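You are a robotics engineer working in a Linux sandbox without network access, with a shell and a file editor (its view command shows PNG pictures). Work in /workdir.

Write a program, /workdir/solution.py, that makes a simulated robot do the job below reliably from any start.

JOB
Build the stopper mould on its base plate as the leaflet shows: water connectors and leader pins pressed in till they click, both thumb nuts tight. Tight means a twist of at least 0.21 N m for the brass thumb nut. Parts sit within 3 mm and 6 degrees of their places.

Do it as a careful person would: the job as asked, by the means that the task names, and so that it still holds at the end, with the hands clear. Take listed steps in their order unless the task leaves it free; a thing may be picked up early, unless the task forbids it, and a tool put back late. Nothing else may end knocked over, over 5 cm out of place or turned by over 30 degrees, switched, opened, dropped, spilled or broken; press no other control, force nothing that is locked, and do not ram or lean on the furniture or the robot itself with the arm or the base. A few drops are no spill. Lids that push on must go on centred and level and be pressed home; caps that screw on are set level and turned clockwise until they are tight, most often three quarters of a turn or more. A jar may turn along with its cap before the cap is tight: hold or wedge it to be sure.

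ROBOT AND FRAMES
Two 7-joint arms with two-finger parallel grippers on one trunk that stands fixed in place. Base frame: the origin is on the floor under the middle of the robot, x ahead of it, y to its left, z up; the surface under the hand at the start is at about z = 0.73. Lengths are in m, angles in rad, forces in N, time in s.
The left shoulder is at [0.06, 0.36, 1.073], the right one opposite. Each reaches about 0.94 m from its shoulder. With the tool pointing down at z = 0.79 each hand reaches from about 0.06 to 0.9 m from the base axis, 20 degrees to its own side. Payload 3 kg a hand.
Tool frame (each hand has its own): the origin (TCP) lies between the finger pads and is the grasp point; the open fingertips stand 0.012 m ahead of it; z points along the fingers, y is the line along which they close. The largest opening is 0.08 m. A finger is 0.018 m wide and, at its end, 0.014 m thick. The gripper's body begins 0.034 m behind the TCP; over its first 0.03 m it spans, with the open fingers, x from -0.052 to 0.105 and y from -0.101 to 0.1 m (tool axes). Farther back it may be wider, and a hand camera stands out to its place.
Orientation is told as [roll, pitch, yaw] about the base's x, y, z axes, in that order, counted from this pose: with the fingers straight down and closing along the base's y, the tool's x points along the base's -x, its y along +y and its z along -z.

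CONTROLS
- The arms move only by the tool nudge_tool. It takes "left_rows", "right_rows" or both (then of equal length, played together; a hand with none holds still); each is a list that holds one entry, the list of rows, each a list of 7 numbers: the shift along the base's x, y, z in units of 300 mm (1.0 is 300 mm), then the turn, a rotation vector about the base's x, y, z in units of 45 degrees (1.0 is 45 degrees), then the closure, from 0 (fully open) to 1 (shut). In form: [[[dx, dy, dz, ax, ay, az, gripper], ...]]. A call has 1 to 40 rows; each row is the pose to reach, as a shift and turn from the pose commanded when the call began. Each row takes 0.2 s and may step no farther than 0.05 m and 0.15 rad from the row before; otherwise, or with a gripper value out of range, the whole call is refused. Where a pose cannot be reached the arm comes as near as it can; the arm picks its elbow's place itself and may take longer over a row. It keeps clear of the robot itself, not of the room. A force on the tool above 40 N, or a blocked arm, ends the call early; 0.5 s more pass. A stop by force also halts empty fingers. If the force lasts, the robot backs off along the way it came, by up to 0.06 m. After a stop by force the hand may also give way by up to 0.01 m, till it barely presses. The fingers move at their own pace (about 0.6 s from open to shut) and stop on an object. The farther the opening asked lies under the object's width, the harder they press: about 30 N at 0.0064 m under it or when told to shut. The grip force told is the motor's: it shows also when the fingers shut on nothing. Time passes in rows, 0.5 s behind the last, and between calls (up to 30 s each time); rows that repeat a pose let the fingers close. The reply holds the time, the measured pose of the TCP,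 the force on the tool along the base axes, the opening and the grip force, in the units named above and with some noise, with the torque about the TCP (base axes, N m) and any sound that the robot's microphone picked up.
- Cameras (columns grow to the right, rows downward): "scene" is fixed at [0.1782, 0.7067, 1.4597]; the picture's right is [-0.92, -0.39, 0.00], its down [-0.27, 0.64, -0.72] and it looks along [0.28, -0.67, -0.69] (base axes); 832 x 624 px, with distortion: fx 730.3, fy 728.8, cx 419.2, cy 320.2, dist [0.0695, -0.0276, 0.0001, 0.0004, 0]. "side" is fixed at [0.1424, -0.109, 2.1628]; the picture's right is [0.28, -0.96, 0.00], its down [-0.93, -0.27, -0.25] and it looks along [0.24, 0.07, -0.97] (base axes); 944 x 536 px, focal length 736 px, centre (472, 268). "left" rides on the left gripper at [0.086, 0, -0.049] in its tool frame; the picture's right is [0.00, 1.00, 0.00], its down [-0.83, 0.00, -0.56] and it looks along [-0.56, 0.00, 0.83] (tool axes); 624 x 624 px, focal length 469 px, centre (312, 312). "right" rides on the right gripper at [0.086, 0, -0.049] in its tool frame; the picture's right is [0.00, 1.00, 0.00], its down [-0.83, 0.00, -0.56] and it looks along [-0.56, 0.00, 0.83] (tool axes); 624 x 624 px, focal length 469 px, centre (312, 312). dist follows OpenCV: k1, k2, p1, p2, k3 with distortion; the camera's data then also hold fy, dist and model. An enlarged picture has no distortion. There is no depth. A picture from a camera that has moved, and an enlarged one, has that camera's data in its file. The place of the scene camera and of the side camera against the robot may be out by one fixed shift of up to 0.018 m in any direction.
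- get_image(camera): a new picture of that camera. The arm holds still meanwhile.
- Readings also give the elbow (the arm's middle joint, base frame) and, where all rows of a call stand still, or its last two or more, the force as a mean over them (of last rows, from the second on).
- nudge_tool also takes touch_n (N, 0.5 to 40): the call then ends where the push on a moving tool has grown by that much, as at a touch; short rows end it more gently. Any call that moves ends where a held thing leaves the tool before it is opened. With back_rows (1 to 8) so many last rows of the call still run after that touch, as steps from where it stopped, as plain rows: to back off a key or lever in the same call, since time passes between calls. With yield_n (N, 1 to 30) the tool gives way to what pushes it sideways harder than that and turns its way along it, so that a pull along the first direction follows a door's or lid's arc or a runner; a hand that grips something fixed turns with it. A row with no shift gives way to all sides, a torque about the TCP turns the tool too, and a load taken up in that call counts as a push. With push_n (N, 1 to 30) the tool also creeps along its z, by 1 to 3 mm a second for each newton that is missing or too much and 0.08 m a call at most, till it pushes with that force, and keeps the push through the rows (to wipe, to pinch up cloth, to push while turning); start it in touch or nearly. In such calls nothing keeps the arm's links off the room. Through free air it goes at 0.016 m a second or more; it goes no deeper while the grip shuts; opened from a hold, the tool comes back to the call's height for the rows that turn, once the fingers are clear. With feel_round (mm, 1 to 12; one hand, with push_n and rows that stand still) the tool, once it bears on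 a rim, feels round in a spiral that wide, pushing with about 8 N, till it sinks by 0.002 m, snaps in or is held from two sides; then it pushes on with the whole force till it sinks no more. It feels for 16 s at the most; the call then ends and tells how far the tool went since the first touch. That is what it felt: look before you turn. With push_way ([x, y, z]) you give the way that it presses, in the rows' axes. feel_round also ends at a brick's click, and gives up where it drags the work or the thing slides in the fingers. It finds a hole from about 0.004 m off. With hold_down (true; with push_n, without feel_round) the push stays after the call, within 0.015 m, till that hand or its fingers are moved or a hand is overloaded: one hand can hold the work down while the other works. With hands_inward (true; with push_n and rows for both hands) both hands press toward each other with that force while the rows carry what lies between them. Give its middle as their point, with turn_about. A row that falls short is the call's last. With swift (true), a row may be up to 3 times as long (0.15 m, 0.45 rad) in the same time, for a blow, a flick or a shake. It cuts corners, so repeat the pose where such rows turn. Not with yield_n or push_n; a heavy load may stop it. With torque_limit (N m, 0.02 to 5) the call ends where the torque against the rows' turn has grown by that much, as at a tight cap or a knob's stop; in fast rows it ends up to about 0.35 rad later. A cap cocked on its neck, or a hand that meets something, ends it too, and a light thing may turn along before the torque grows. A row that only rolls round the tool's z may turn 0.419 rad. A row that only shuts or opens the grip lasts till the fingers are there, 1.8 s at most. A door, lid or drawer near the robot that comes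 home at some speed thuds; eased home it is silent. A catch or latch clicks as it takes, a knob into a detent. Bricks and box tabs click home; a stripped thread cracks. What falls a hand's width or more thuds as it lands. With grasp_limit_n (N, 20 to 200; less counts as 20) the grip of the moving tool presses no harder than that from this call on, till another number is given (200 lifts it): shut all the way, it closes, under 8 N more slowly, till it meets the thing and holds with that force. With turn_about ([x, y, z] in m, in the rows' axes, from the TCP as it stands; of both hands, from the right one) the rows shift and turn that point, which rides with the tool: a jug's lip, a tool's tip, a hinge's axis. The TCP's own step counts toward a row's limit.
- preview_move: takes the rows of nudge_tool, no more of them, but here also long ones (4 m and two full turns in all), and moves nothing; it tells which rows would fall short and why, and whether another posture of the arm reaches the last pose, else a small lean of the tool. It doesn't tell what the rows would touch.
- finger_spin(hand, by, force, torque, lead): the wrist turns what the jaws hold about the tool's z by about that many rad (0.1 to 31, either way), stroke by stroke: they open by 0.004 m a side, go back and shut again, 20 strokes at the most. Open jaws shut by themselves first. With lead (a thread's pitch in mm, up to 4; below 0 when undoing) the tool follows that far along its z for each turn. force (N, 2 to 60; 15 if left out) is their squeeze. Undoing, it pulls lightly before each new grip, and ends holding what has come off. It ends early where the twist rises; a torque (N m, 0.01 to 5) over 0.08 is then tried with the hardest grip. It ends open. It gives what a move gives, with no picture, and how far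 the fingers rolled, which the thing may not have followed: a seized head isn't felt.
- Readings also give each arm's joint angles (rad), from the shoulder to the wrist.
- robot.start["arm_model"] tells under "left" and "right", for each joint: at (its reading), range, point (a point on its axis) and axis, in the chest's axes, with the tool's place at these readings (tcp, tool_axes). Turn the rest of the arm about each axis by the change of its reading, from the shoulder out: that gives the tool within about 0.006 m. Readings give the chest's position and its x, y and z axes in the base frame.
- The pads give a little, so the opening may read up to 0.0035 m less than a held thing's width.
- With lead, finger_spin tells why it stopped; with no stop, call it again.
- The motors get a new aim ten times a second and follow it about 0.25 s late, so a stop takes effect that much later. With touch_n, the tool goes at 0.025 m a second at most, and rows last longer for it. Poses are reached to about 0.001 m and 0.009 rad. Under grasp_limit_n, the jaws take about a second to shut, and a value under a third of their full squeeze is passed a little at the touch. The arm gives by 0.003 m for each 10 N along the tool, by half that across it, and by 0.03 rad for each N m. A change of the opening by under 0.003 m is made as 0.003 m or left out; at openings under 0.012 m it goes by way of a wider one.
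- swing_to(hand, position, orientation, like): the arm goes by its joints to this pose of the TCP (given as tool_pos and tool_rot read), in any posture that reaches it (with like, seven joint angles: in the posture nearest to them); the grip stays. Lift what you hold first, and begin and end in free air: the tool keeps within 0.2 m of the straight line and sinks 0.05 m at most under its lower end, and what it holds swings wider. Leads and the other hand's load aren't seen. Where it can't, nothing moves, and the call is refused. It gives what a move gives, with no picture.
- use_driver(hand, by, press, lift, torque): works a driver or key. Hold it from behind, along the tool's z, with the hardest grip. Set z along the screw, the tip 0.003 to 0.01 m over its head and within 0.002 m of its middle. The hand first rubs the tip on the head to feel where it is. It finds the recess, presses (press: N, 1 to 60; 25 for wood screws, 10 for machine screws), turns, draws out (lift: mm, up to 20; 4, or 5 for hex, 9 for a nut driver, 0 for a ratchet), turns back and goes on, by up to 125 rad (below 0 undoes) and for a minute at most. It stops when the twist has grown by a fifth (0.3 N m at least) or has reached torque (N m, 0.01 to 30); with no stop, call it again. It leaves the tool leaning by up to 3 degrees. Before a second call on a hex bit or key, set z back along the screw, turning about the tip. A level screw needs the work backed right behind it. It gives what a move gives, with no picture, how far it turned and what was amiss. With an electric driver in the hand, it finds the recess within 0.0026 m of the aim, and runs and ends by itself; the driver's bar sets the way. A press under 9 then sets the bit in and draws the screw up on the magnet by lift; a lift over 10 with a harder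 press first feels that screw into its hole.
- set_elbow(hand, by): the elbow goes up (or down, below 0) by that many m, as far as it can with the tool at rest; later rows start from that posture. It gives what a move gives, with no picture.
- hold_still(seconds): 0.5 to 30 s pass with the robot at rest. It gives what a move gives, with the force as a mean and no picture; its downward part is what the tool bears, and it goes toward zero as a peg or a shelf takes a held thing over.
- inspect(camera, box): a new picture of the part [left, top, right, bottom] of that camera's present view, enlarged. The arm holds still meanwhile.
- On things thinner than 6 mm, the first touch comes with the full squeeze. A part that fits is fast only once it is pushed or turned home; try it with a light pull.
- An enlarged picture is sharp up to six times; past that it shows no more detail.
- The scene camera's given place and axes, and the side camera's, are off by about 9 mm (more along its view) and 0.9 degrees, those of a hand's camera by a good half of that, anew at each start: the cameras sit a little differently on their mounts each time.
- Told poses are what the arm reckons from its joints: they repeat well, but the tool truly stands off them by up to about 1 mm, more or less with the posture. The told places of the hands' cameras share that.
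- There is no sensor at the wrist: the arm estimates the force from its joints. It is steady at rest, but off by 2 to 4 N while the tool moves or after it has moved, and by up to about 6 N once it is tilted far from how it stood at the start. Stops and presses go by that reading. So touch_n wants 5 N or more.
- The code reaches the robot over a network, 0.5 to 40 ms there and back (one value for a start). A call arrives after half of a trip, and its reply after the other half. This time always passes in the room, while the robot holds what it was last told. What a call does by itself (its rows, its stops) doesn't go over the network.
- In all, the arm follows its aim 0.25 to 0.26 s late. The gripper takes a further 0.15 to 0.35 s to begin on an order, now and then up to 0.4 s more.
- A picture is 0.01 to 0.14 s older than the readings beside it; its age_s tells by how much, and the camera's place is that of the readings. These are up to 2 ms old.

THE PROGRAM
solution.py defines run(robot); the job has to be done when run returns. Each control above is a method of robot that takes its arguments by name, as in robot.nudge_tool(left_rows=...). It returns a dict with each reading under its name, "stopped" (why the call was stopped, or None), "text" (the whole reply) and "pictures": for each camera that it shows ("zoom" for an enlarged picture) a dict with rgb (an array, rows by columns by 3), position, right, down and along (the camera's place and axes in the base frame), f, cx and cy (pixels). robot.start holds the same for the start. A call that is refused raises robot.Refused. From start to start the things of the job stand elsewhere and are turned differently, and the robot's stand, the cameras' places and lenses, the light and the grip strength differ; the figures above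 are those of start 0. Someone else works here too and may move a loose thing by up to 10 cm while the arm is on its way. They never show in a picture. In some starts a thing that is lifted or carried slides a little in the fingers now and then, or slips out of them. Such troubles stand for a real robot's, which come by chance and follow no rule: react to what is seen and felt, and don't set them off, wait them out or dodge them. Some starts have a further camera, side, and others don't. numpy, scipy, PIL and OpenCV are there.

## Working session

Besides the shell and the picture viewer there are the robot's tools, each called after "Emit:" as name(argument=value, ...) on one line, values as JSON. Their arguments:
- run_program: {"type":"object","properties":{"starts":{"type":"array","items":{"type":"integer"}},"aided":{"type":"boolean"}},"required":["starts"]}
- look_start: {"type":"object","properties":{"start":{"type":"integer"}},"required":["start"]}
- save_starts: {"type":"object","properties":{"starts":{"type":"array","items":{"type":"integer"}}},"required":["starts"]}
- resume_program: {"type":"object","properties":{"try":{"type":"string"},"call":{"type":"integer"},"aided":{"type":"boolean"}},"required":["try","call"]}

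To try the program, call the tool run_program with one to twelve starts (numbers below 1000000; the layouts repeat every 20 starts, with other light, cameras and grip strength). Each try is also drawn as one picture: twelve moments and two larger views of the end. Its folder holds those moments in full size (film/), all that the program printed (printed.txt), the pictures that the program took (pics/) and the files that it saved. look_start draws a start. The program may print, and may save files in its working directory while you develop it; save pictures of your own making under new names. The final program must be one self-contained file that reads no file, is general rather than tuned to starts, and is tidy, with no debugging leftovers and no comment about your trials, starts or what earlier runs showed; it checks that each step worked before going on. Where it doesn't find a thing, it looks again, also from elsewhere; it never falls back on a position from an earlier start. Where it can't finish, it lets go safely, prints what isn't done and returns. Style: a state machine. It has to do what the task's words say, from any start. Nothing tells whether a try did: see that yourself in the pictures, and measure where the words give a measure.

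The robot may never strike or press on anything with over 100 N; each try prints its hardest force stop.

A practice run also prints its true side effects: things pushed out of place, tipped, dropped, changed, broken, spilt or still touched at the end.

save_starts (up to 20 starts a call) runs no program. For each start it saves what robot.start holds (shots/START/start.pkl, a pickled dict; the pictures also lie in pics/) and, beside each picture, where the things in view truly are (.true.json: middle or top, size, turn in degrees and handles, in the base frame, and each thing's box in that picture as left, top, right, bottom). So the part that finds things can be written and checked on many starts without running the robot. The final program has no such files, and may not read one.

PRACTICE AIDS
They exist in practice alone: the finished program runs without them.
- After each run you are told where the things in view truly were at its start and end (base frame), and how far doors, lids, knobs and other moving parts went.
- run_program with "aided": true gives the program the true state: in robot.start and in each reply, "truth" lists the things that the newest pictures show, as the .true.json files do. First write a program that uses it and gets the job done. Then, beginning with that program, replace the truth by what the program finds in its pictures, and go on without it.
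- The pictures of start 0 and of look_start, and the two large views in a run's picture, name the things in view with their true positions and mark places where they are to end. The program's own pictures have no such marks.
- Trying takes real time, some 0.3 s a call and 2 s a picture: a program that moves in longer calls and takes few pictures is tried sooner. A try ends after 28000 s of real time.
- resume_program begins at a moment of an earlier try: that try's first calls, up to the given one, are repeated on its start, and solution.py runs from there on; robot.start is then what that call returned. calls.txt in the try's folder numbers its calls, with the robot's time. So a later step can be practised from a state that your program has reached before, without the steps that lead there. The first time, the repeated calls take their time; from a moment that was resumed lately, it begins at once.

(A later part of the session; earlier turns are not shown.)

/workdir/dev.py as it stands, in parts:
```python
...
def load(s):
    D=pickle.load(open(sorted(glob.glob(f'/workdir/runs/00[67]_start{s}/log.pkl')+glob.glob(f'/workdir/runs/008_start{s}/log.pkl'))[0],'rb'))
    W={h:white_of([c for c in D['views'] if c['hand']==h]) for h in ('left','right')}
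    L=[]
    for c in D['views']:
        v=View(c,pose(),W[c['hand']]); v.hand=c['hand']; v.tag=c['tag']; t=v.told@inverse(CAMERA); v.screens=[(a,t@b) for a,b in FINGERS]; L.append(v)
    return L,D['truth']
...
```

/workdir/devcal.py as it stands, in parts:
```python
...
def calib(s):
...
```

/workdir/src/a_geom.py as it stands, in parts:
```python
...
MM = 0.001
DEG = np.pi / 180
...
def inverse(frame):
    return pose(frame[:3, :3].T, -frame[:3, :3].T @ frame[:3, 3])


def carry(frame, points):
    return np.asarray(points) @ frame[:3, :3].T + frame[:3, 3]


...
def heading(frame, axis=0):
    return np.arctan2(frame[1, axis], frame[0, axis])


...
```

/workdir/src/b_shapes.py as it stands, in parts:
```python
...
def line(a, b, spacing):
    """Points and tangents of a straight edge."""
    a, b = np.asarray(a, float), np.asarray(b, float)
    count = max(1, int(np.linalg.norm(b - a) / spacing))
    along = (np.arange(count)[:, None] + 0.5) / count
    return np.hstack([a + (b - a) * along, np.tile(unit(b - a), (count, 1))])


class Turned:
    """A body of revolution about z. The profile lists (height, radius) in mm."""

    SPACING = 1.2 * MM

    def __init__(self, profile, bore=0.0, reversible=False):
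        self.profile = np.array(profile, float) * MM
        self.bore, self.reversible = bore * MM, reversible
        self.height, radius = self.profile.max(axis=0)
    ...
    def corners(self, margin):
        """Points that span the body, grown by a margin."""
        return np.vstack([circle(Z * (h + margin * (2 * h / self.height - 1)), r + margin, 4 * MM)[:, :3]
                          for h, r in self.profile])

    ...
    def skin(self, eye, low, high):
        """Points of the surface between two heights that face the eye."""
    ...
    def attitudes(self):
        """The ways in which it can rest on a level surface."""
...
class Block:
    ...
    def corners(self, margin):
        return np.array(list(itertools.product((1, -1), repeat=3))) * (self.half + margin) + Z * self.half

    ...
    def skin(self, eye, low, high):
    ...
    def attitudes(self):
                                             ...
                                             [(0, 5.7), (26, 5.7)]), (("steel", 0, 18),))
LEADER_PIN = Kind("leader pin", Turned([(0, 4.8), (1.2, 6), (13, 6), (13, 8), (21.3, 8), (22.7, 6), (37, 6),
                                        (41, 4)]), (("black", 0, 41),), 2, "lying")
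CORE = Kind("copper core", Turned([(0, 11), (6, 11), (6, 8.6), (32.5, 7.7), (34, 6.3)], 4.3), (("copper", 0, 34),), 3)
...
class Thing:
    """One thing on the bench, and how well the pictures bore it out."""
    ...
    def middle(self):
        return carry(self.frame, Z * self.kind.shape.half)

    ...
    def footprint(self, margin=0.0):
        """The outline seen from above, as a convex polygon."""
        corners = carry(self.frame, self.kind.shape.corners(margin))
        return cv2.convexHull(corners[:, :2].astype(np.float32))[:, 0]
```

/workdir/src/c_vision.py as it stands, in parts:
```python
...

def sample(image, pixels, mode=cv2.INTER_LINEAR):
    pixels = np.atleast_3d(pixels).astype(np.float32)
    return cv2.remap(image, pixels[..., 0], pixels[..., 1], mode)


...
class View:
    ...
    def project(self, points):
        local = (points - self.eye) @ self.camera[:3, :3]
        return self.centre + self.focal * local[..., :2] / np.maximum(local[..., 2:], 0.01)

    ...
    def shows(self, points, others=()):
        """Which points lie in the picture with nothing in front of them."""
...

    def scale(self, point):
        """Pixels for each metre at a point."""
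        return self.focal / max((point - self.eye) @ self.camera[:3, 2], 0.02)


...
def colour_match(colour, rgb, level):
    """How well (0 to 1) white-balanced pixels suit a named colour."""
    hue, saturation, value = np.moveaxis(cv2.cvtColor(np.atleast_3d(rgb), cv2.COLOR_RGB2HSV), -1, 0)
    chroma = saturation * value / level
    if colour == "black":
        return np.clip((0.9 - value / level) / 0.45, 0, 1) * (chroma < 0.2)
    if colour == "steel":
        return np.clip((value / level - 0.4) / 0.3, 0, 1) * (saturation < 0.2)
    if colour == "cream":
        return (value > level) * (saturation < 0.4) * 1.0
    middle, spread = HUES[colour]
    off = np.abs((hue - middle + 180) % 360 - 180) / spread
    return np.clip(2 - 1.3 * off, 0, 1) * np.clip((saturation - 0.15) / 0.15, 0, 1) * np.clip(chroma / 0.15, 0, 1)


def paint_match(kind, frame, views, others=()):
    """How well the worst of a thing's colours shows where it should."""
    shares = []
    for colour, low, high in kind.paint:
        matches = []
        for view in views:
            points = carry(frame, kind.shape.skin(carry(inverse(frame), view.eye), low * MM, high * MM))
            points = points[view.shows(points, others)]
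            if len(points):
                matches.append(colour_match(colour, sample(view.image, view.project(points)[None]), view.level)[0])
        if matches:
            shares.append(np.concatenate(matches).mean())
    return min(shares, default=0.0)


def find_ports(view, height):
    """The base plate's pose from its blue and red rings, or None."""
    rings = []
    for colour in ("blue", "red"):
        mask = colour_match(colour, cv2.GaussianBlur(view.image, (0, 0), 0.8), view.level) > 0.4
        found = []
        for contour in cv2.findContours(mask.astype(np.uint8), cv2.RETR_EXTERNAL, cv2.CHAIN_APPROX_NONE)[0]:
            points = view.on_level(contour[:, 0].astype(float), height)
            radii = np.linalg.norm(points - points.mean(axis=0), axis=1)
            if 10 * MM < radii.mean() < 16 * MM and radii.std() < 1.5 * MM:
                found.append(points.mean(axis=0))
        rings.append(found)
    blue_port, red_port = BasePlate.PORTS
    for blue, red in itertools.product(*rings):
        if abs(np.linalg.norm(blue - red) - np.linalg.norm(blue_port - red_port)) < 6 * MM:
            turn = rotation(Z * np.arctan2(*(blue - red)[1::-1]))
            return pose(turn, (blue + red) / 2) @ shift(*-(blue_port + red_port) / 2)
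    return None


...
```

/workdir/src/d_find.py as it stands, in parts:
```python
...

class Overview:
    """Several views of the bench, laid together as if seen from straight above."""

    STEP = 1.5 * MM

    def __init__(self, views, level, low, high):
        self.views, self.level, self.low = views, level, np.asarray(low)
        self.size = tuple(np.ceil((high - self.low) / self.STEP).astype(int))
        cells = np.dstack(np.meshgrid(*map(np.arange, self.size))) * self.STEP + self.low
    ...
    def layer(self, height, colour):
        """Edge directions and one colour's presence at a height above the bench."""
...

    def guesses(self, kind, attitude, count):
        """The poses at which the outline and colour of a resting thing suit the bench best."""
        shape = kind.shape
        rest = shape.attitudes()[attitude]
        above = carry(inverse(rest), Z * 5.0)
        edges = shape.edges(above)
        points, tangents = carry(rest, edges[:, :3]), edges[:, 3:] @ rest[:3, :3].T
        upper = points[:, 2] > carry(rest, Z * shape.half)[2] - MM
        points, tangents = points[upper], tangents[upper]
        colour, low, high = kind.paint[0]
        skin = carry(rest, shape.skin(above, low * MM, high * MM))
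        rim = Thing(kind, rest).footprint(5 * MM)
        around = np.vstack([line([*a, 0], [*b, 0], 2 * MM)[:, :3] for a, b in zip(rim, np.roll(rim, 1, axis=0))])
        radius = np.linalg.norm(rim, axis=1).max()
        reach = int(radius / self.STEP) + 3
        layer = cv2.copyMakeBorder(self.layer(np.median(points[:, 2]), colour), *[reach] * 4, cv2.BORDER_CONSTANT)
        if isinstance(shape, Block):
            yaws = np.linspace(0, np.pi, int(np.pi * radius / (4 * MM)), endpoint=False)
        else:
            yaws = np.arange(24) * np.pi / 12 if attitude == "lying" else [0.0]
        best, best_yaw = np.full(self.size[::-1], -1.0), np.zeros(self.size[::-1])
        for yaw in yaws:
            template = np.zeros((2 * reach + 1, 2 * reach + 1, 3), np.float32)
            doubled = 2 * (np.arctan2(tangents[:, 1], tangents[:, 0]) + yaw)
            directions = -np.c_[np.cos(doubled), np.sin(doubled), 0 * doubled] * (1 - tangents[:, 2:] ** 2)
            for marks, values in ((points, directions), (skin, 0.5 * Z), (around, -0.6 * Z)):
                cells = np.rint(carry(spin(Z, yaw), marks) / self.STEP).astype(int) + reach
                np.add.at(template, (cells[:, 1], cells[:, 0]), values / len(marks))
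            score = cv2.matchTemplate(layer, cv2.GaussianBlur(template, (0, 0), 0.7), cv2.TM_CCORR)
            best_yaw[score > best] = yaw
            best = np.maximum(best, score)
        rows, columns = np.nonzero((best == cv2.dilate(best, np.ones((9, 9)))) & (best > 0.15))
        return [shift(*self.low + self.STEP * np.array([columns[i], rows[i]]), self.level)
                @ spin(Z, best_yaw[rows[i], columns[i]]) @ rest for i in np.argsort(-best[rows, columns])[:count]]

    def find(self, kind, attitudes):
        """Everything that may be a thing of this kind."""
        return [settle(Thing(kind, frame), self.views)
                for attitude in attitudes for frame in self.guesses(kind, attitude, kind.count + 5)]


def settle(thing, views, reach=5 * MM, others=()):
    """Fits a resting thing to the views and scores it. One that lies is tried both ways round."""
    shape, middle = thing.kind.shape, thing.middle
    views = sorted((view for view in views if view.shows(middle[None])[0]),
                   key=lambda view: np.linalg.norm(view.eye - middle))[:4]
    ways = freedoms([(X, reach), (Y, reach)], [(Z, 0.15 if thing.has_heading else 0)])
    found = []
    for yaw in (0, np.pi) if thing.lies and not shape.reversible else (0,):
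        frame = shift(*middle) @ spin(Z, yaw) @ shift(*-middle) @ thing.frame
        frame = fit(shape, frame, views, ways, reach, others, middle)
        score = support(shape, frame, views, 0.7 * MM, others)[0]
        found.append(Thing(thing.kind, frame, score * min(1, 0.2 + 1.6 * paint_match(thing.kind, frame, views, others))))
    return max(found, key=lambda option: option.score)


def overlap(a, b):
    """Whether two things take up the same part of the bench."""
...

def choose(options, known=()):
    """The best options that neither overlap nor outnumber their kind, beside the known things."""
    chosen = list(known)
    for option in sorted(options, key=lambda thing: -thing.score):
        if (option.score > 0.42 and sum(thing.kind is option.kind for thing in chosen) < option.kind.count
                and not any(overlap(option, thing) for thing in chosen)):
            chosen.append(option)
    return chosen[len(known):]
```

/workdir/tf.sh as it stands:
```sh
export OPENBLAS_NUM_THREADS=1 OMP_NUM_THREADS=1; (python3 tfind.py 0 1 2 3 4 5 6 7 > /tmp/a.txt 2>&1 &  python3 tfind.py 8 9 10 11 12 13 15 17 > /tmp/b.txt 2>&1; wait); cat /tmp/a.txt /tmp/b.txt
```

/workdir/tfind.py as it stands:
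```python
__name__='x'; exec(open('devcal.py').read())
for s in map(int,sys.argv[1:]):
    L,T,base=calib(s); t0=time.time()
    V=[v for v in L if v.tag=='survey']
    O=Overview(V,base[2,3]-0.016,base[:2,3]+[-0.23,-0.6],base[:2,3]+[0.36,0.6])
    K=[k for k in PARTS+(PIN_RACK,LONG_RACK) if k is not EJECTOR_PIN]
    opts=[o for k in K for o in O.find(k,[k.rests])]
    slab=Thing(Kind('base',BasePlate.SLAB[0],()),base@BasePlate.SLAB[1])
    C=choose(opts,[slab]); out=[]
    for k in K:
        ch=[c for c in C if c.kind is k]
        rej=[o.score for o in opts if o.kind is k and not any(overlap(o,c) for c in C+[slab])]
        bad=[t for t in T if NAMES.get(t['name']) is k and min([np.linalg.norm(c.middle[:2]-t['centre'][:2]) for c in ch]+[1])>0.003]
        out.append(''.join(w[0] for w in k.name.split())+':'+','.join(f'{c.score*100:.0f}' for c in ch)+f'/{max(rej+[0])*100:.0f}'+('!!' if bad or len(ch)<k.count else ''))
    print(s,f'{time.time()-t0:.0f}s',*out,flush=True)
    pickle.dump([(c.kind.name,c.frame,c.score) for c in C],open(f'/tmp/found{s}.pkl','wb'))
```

View /workdir/v/m1.png

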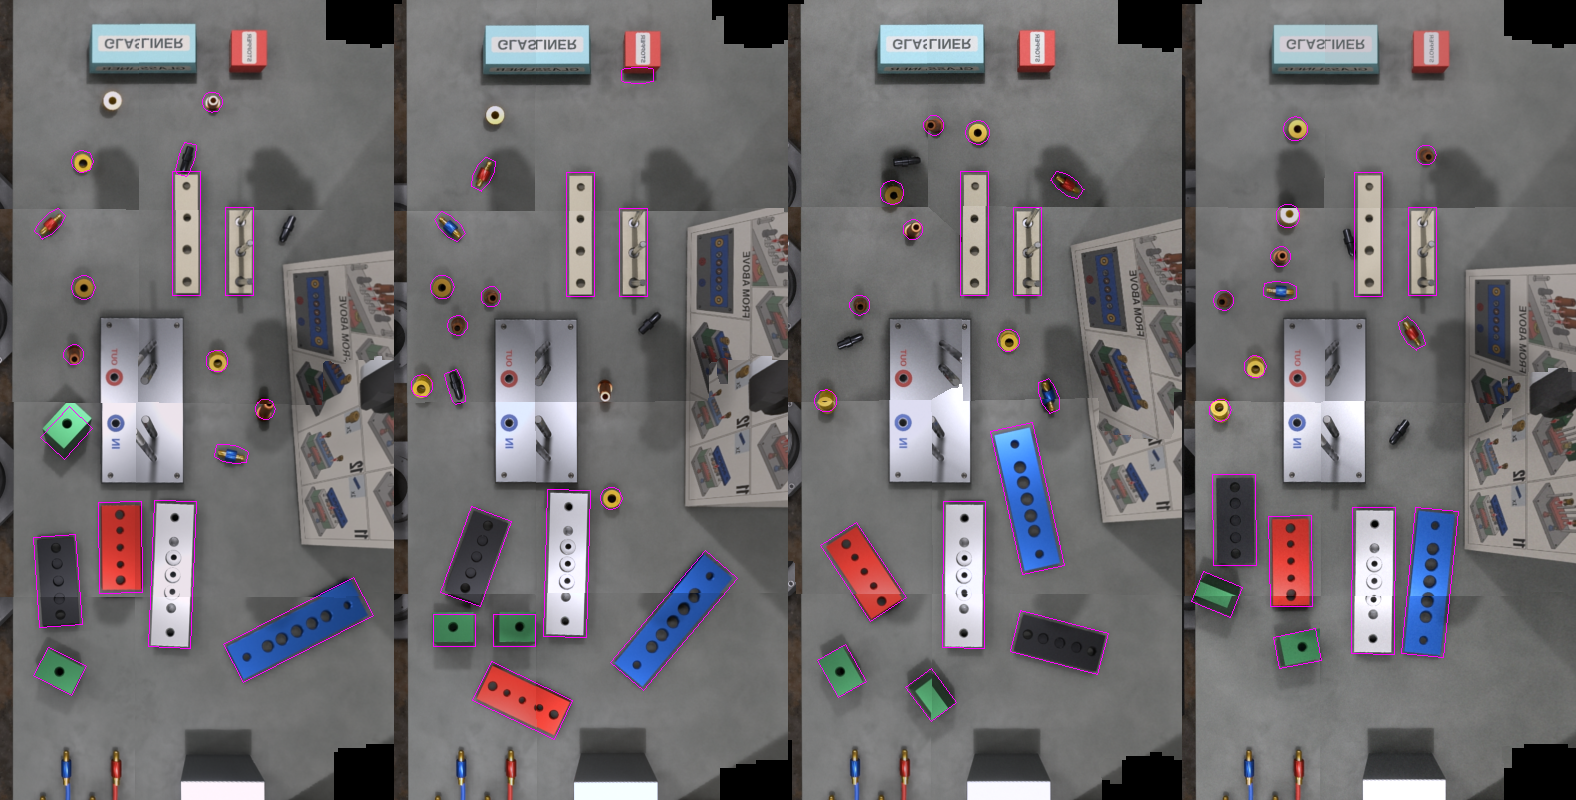

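```bash
cd /workdir && python3 - <<'E'
s=open('src/c_vision.py').read()
s=s.replace('''    return np.clip(2 - 1.3 * off, 0, 1) * np.clip((saturation - 0.15) / 0.15, 0, 1) * np.clip(chroma / 0.15, 0, 1)
''','''    match = np.clip(2 - 1.3 * off, 0, 1) * np.clip((saturation - 0.15) / 0.15, 0, 1) * np.clip(chroma / 0.15, 0, 1)
    return np.maximum(match, 0.45 * (value > 225)) if colour in ("brass", "copper") else match
''')
old=s[s.index("def paint_match"):s.index("def find_ports")]
new='''def paint_match(kind, frame, views, others=()):
    """How well the worst of a thing's colours shows where it should, less how its main one shows around it."""
    shares, around = [], [np.zeros(1)]
    for colour, low, high in kind.paint:
        matches = []
        for view in views:
            points = carry(frame, kind.shape.skin(carry(inverse(frame), view.eye), low * MM, high * MM))
            points = points[view.shows(points, others)]
            if len(points):
                matches.append(view.colour_at(colour, view.project(points)))
        if matches:
            shares.append(np.concatenate(matches).mean())
    for view in views if kind.paint[0][0] != "steel" else ():
        around.append(view.colour_at(kind.paint[0][0], trace(view.outline(kind.shape, frame, 6 * MM), 3)))
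    return min(shares, default=0.0) - np.concatenate(around).mean()


'''
s=s.replace(old,new)
s=s.replace('''    def scale(self, point):''','''    def outline(self, shape, frame, margin):
        """The convex polygon that a shape, grown by a margin, covers in the picture."""
        return cv2.convexHull(self.project(carry(frame, shape.corners(margin))).astype(np.float32))[:, 0]

    def colour_at(self, colour, pixels):
        return colour_match(colour, sample(self.image, np.clip(pixels, 0, self.size - 1)[None]), self.level)[0]

    def scale(self, point):''')
open('src/c_vision.py','w').write(s)
s=open('src/b_shapes.py').read()
s=s.replace('''class Turned:''','''def trace(polygon, spacing):
    """Evenly spaced points round a polygon."""
    closed = np.vstack([polygon, polygon[:1]])
    way = np.r_[0, np.cumsum(np.linalg.norm(np.diff(closed, axis=0), axis=1))]
    stops = np.linspace(0, way[-1], int(np.clip(way[-1] / spacing, 12, 400)), endpoint=False)
    return np.stack([np.interp(stops, way, values) for values in closed.T], axis=1)


class Turned:''')
open('src/b_shapes.py','w').write(s)
s=open('src/d_find.py').read()
s=s.replace('''        rim = Thing(kind, rest).footprint(5 * MM)
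        around = np.vstack([line([*a, 0], [*b, 0], 2 * MM)[:, :3] for a, b in zip(rim, np.roll(rim, 1, axis=0))])
        radius = np.linalg.norm(rim, axis=1).max()
''','''        around = np.insert(trace(Thing(kind, rest).footprint(5 * MM), 2 * MM), 2, 0, axis=1)
        radius = np.linalg.norm(around, axis=1).max()
''')
s=s.replace("def guesses(self, kind, attitude, count):","def guesses(self, kind, attitude, count, known):")
s=s.replace('''        rows, columns = np.nonzero((best''','''        for thing in known:
            cv2.fillConvexPoly(best, np.rint((thing.footprint(2 * MM) - self.low) / self.STEP).astype(np.int32), -1)
        rows, columns = np.nonzero((best''')
old=s[s.index("    def find(self"):s.index("def settle")]
s=s.replace(old,'''    def find(self, kinds, known, any_attitude=False):
        """The missing things of these kinds: the best options that overlap nothing."""
        things = list(known)

        def missing(kind):
            return kind.count - sum(thing.kind is kind for thing in things)

        for large in (True, False):
            options = [settle(Thing(kind, frame), self.views)
                       for kind in kinds if isinstance(kind.shape, Block) == large and missing(kind) > 0
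                       for attitude in (kind.shape.attitudes() if any_attitude else [kind.rests])
                       for frame in self.guesses(kind, attitude, missing(kind) + (2 if large else 8), things)]
            for option in sorted(options, key=lambda thing: -thing.score):
                if (option.score > PLAUSIBLE and missing(option.kind) > 0
                        and not any(overlap(option, thing) for thing in things)):
                    things.append(option)
            self.opts = getattr(self, 'opts', []) + options
        return things[len(known):]


''')
s=s[:s.index("\n\ndef choose")]
s=s.replace("class Overview:","PLAUSIBLE = 0.4\n\n\nclass Overview:")
s=s.replace("score * min(1, 0.2 + 1.6 * paint_match(thing.kind, frame, views, others))))","score * np.clip(0.2 + 2 * paint_match(thing.kind, frame, views, others), 0, 1)))")
open('src/d_find.py','w').write(s)
s=open('tfind.py').read()
s=s.replace("    opts=[o for k in K for o in O.find(k,[k.rests])]\n","").replace("C=choose(opts,[slab]);","C=O.find(K,[slab]); opts=O.opts;")
open('tfind.py','w').write(s)
E
bash tf.sh
```

```text
0 20s bc:67/24 rc:55/30 bep:95/0 rrp:86/0 rs:98,87/11 rb:96,91/9 scp:88/29 lp:64,47/39!! cc:84,77,66/19 bcp:90/0 tn:87,69/28 pr:77/0 lr:86/0
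1 19s bc:73/23 rc:64/35 bep:95/0 rrp:91/0 rs:83,77/7 rb:95,91/8 scp:83/35 lp:73/40!! cc:92,90,88/16 bcp:90/0 tn:81,80/29 pr:86/0 lr:93/0
2 20s bc:56/8 rc:43/27 bep:89/0 rrp:83/0 rs:84,77/5 rb:85,81/0 scp:78/42 lp:59/38!! cc:90,64,63/20 bcp:80/0 tn:74,74/22 pr:74/0 lr:78/0
3 19s bc:70/14 rc:66/17 bep:91/10 rrp:90/0 rs:91,86/7 rb:95,94/0 scp:87/31 lp:76/40!! cc:90,79,68/17 bcp:81/0 tn:83,79/14 pr:81/0 lr:86/0
4 20s bc:78/23 rc:63/28 bep:92/24 rrp:85/0 rs:91,86/8 rb:93,83/11 scp:81/0 lp:74,43/40!! cc:87,86,83/18 bcp:90/0 tn:88,81/34 pr:88/0 lr:94/0
5 20s bc:62/11 rc:51/15 bep:92/0 rrp:92/0 rs:98,87/7 rb:88,85/10 scp:79/31 lp:66/36!! cc:88,73,72/18 bcp:81/0 tn:75,70/19 pr:81/0 lr:83/0
6 20s bc:70/21 rc:57/26 bep:93/19 rrp:84/0 rs:88,78/6 rb:95,89/9 scp:87/34 lp:66/39!! cc:85,81,77/28 bcp:83/0 tn:96,87/24 pr:82/0 lr:87/0
7 20s bc:68/9 rc:66/18 bep:80/0 rrp:77/0 rs:89,83/8 rb:88,87/0 scp:65/27 lp:66,57/28 cc:82,78,68/13 bcp:81/0 tn:78,65/22 pr:81/0 lr:86/0
8 20s bc:65/20 rc:62/21 bep:97/0 rrp:86/0 rs:87,82/12 rb:91,87/0 scp:86/34 lp:72,69/41 cc:86,75,69/21 bcp:84/0 tn:80,75/23 pr:87/0 lr:91/0
9 19s bc:64/26 rc:57/26 bep:71/0 rrp:91/0 rs:75,70/7 rb:95,66/0 scp:75/30 lp:81/39!! cc:82,78,75/24 bcp:63/0 tn:83,74/26 pr:75/0 lr:78/0
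10 20s bc:68/17 rc:61/16 bep:90/20 rrp:93/0 rs:88,77/7 rb:90,88/8 scp:84/47 lp:/40!! cc:90,79,74/28 bcp:83/0 tn:82,79/25 pr:86/0 lr:91/0
11 19s bc:58/11 rc:47/24 bep:90/16 rrp:96/0 rs:87,83/6 rb:90,88/7 scp:81/35 lp:/39!! cc:76,76,67/13 bcp:80/0 tn:77,76/16 pr:78/0 lr:85/0
12 19s bc:62/10 rc:64/19 bep:87/15 rrp:88/0 rs:90,83/6 rb:84,84/10 scp:80/28 lp:53/38!! cc:83,78,75/16 bcp:77/0 tn:82,78/19 pr:83/0 lr:87/0
13 20s bc:71/18 rc:56/21 bep:89/0 rrp:81/0 rs:84,78/7 rb:95,82/0 scp:76/28 lp:72,71/40 cc:81,80,68/19 bcp:74/0 tn:76,71/19 pr:74/0 lr:86/0
15 20s bc:74/13 rc:63/24 bep:84/22 rrp:93/0 rs:92,80/10 rb:94,82/0 scp:74/45 lp:68/38!! cc:86,76,67/20 bcp:87/0 tn:86,77/31 pr:82/0 lr:87/0
17 20s bc:70/25 rc:65/22 bep:73/22 rrp:88/0 rs:85,78/6 rb:94,89/9 scp:86/35 lp:73,65/43 cc:86,74,72/10 bcp:89/0 tn:89,82/23 pr:85/0 lr:88/0
```

```bash
cd /workdir && cat > t.py <<'E'
__name__='x'; exec(open('devcal.py').read())
KN={k.name:k for k in PARTS+(PIN_RACK,LONG_RACK)}
for s in (10,11,0,12):
    L,T,base=calib(s)
    V=[v for v in L if v.tag=='survey']
    O=Overview(V,base[2,3]-0.016,base[:2,3]+[-0.23,-0.6],base[:2,3]+[0.36,0.6])
    known=[Thing(KN[n],f) for n,f,_ in pickle.load(open(f'/tmp/found{s}.pkl','rb')) if n!='leader pin']
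    t=[t for t in T if t['name']=='black leader pin'][0]; print(s,'truth',(np.array(t['centre'])-base[:3,3])*1e3,t['yaw'])
    for g in O.guesses(LEADER_PIN,'lying',12,known):
        a=Thing(LEADER_PIN,g); b=settle(a,V); print('   ',(a.middle-base[:3,3])[:2]*1e3,round(heading(g,2)/DEG),'->',(b.middle-base[:3,3])[:2]*1e3,round(heading(b.frame,2)/DEG),round(b.score,2),round(paint_match(LEADER_PIN,b.frame,[v for v in V if v.shows(b.middle[None])[0]]),2))
E
python3 t.py
```

```text
10 truth [  18.74 -238.37   -7.23] 76.0
    [  41.5 -484.5] 180 -> [  44.64 -484.19] -172 0.37 0.58
    [-219.5 -126. ] 90 -> [-218.33 -126.73] -90 0.35 0.43
    [-219.5 -217.5] 90 -> [-219.46 -217.72] -84 0.37 0.41
    [ 140.5 -487.5] 180 -> [ 136.41 -487.54] -180 0.4 0.68
    [-219.5   18. ] -90 -> [-219.75   17.94] 85 0.23 0.34
    [-219.5  -97.5] -90 -> [-218.36  -99.65] 90 0.23 0.44
    [-219.5 -508.5] 90 -> [-218.6  -508.77] -90 0.23 0.43
    [-219.5 -139.5] 90 -> [-218.25 -140.23] 90 0.23 0.23
    [-219.5 -495. ] -90 -> [-218.58 -495.09] -90 0.21 0.33
    [-219.5  132. ] -90 -> [-218.89  133.99] -91 0.25 0.34
    [-219.5 -366. ] 90 -> [-219.73 -366.55] 83 0.35 0.39
    [-219.5   97.5] -90 -> [-219.05  100.83] 90 0.22 0.45
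11 truth [179.2  -25.7   -7.25] 62.0
    [  41.5 -484.5] 180 -> [  44.38 -484.64] -172 0.35 0.61
    [-219.5  174. ] -90 -> [-219.1   173.62] 90 0.26 0.68
    [-219.5 -213. ] 90 -> [-218.67 -215.28] 90 0.23 0.46
    [-219.5  -61.5] -90 -> [-218.72  -60.18] -90 0.27 0.65
    [ 139.  -487.5] 0 -> [ 135.63 -487.58] -180 0.39 0.63
    [-219.5  321. ] -90 -> [-219.12  318.92] 90 0.26 0.52
    [ -44.  -484.5] 180 -> [ -40.13 -484.62] -8 0.29 0.66
    [-219.5  574.5] 90 -> [-219.25  573.22] 90 0.22 0.36
    [ -32.  -484.5] 180 -> [ -29.84 -484.72] -8 0.29 0.67
    [  13.  -484.5] 180 -> [  17.2  -484.53] -8 0.28 0.68
    [ -11.  -484.5] 180 -> [  -8.57 -484.6 ] -8 0.29 0.67
    [ -75.5 -484.5] 0 -> [ -79.05 -483.77] 172 0.34 0.3
0 truth [117.95  62.76  -7.78] 95.0
    [  80.5 -319.5] 75 -> [  80.21 -320.1 ] 75 0.64 0.78
    [116.5  67.5] 90 -> [116.95  70.17] 93 0.47 0.47
    [  43.  -484.5] 180 -> [  46.12 -484.43] -172 0.35 0.62
    [-219.5  183. ] -90 -> [-219.01  181.52] -90 0.33 0.63
    [-218.   -49.5] 90 -> [-217.58  -52.1 ] 90 0.24 0.42
    [ 140.5 -487.5] 0 -> [ 137.09 -487.54] 180 0.39 0.62
    [-218.  -202.5] -90 -> [-217.46 -203.12] 90 0.23 0.46
    [ -23.  -484.5] 180 -> [ -20.28 -484.31] -9 0.29 0.67
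    [-219.5 -351. ] -90 -> [-217.36 -353.27] -90 0.21 0.48
    [ -11.  -484.5] 180 -> [  -8.62 -483.61] 8 0.29 0.69
    [-219.5  331.5] -90 -> [-218.98  331.38] -90 0.31 0.44
    [   4.  -484.5] 0 -> [   1.83 -484.51] -172 0.29 0.68
12 truth [ -95.07 -387.13   -7.2 ] -40.0
    [ -96.5 -385.5] -45 -> [ -96.23 -387.05] -39 0.53 0.8
    [  40. -483.] 180 -> [  42.93 -483.72] -172 0.34 0.62
    [ 139.  -487.5] 180 -> [ 134.13 -487.17] 179 0.38 0.58
    [  11.5 -483. ] 0 -> [  14.97 -483.63] -8 0.28 0.68
    [ -38. -483.] 0 -> [ -41.11 -483.44] -172 0.29 0.68
    [ -23. -483.] 180 -> [ -20.98 -483.52] -9 0.29 0.67
    [-218.   571.5] 90 -> [-217.56  570.17] 90 0.2 0.34
    [-221. -360.] 90 -> [-219.76 -359.71] -90 0.24 0.44
    [-221. -489.] -90 -> [-219.88 -488.41] -90 0.19 0.35
    [-221. -501.] 90 -> [-219.94 -501.78] 90 0.22 0.43
    [-219.5  472.5] -90 -> [-217.94  471.97] -90 0.21 0.39
    [-219.5   27. ] 90 -> [-218.86   29.85] -89 0.21 0.27
```

```bash
cd /workdir && python3 - <<'E'
s=open('src/c_vision.py').read()
s=s.replace('''    if colour == "black":
        return np.clip((0.9 - value / level) / 0.45, 0, 1) * (chroma < 0.2)
''','''    if colour in DARKS:
        return np.clip(2.5 * (1 - value / level / DARKS[colour]), 0, 1) * (chroma < 0.2)
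''').replace('''

def sample(''','''DARKS = {"black": 0.95, "jet": 0.6}


def sample(''',1)
open('src/c_vision.py','w').write(s)
s=open('src/b_shapes.py').read()
s=s.replace('(("black", 0, 41),)','(("jet", 0, 41),)')
s=s.replace("(21.3, 8), (22.7, 6)","(21.6, 8), (21.6, 7.6), (22.7, 6)")
open('src/b_shapes.py','w').write(s)
s=open('src/d_find.py').read()
s=s.replace('''        if isinstance(shape, Block):
            yaws = np.linspace(0, np.pi, int(np.pi * radius / (4 * MM)), endpoint=False)
        else:
''','''        if isinstance(shape, Block):
            yaws = np.linspace(0, np.pi, int(np.pi * radius / (4 * MM)), endpoint=False)
        else:
            layer[..., 2] -= long_patches(layer[..., 2], int(1.3 * reach))
''')
s=s.replace('''def settle(''','''def long_patches(image, reach):
    """The part of an image's brightness that belongs to patches at least twice this long."""
    opened = []
    for angle in np.arange(8) * np.pi / 8:
        end = np.rint(reach * np.array([np.cos(angle), np.sin(angle)])).astype(int)
        kernel = cv2.line(np.zeros((2 * reach + 1,) * 2, np.uint8), reach - end, reach + end, 1)
        opened.append(cv2.morphologyEx(image, cv2.MORPH_OPEN, kernel))
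    return np.max(opened, axis=0)


def settle(''')
open('src/d_find.py','w').write(s)
E
bash tf.sh | sed 's/bep.*lp/lp/; s/bcp.*tn/tn/; s/ pr.*//'
```

```text
0 20s bc:67/24 rc:55/30 lp:74,61/28 cc:84,77,66/19 tn:87,69/28
1 20s bc:73/23 rc:64/35 lp:71,69/25 cc:92,90,88/16 tn:81,80/29
2 20s bc:56/8 rc:43/27 lp:51,41/38 cc:90,64,63/20 tn:74,74/22
3 20s bc:70/14 rc:66/17 lp:68,61/29 cc:90,79,68/17 tn:83,79/14
4 18s bc:78/20 rc:63/28 lp:71,62/27 cc:87,86,83/18 tn:88,81/34
5 19s bc:62/11 rc:51/15 lp:59,55/22 cc:88,73,72/18 tn:75,70/19
6 18s bc:70/21 rc:57/26 lp:59,55/26 cc:85,81,77/28 tn:96,87/24
7 18s bc:68/9 rc:66/19 lp:56,51/23 cc:82,78,68/13 tn:78,65/16
8 20s bc:65/10 rc:62/21 lp:65,62/23 cc:86,75,69/21 tn:80,75/23
9 20s bc:64/26 rc:57/26 lp:72,42/38 cc:82,78,75/24 tn:83,74/26
10 20s bc:68/17 rc:61/16 lp:66,61/26 cc:90,79,74/28 tn:82,79/25
11 20s bc:58/11 rc:47/24 lp:60,55/25 cc:76,76,67/13 tn:77,76/16
12 18s bc:62/10 rc:64/19 lp:47/30!! cc:83,78,75/16 tn:82,78/19
13 19s bc:71/18 rc:56/22 lp:67,65/24 cc:81,80,68/19 tn:76,71/19
15 18s bc:74/13 rc:63/24 lp:65,62/27 cc:86,76,67/20 tn:86,77/31
17 18s bc:70/6 rc:65/22 lp:72,59/36 cc:86,74,72/10 tn:89,82/23
```

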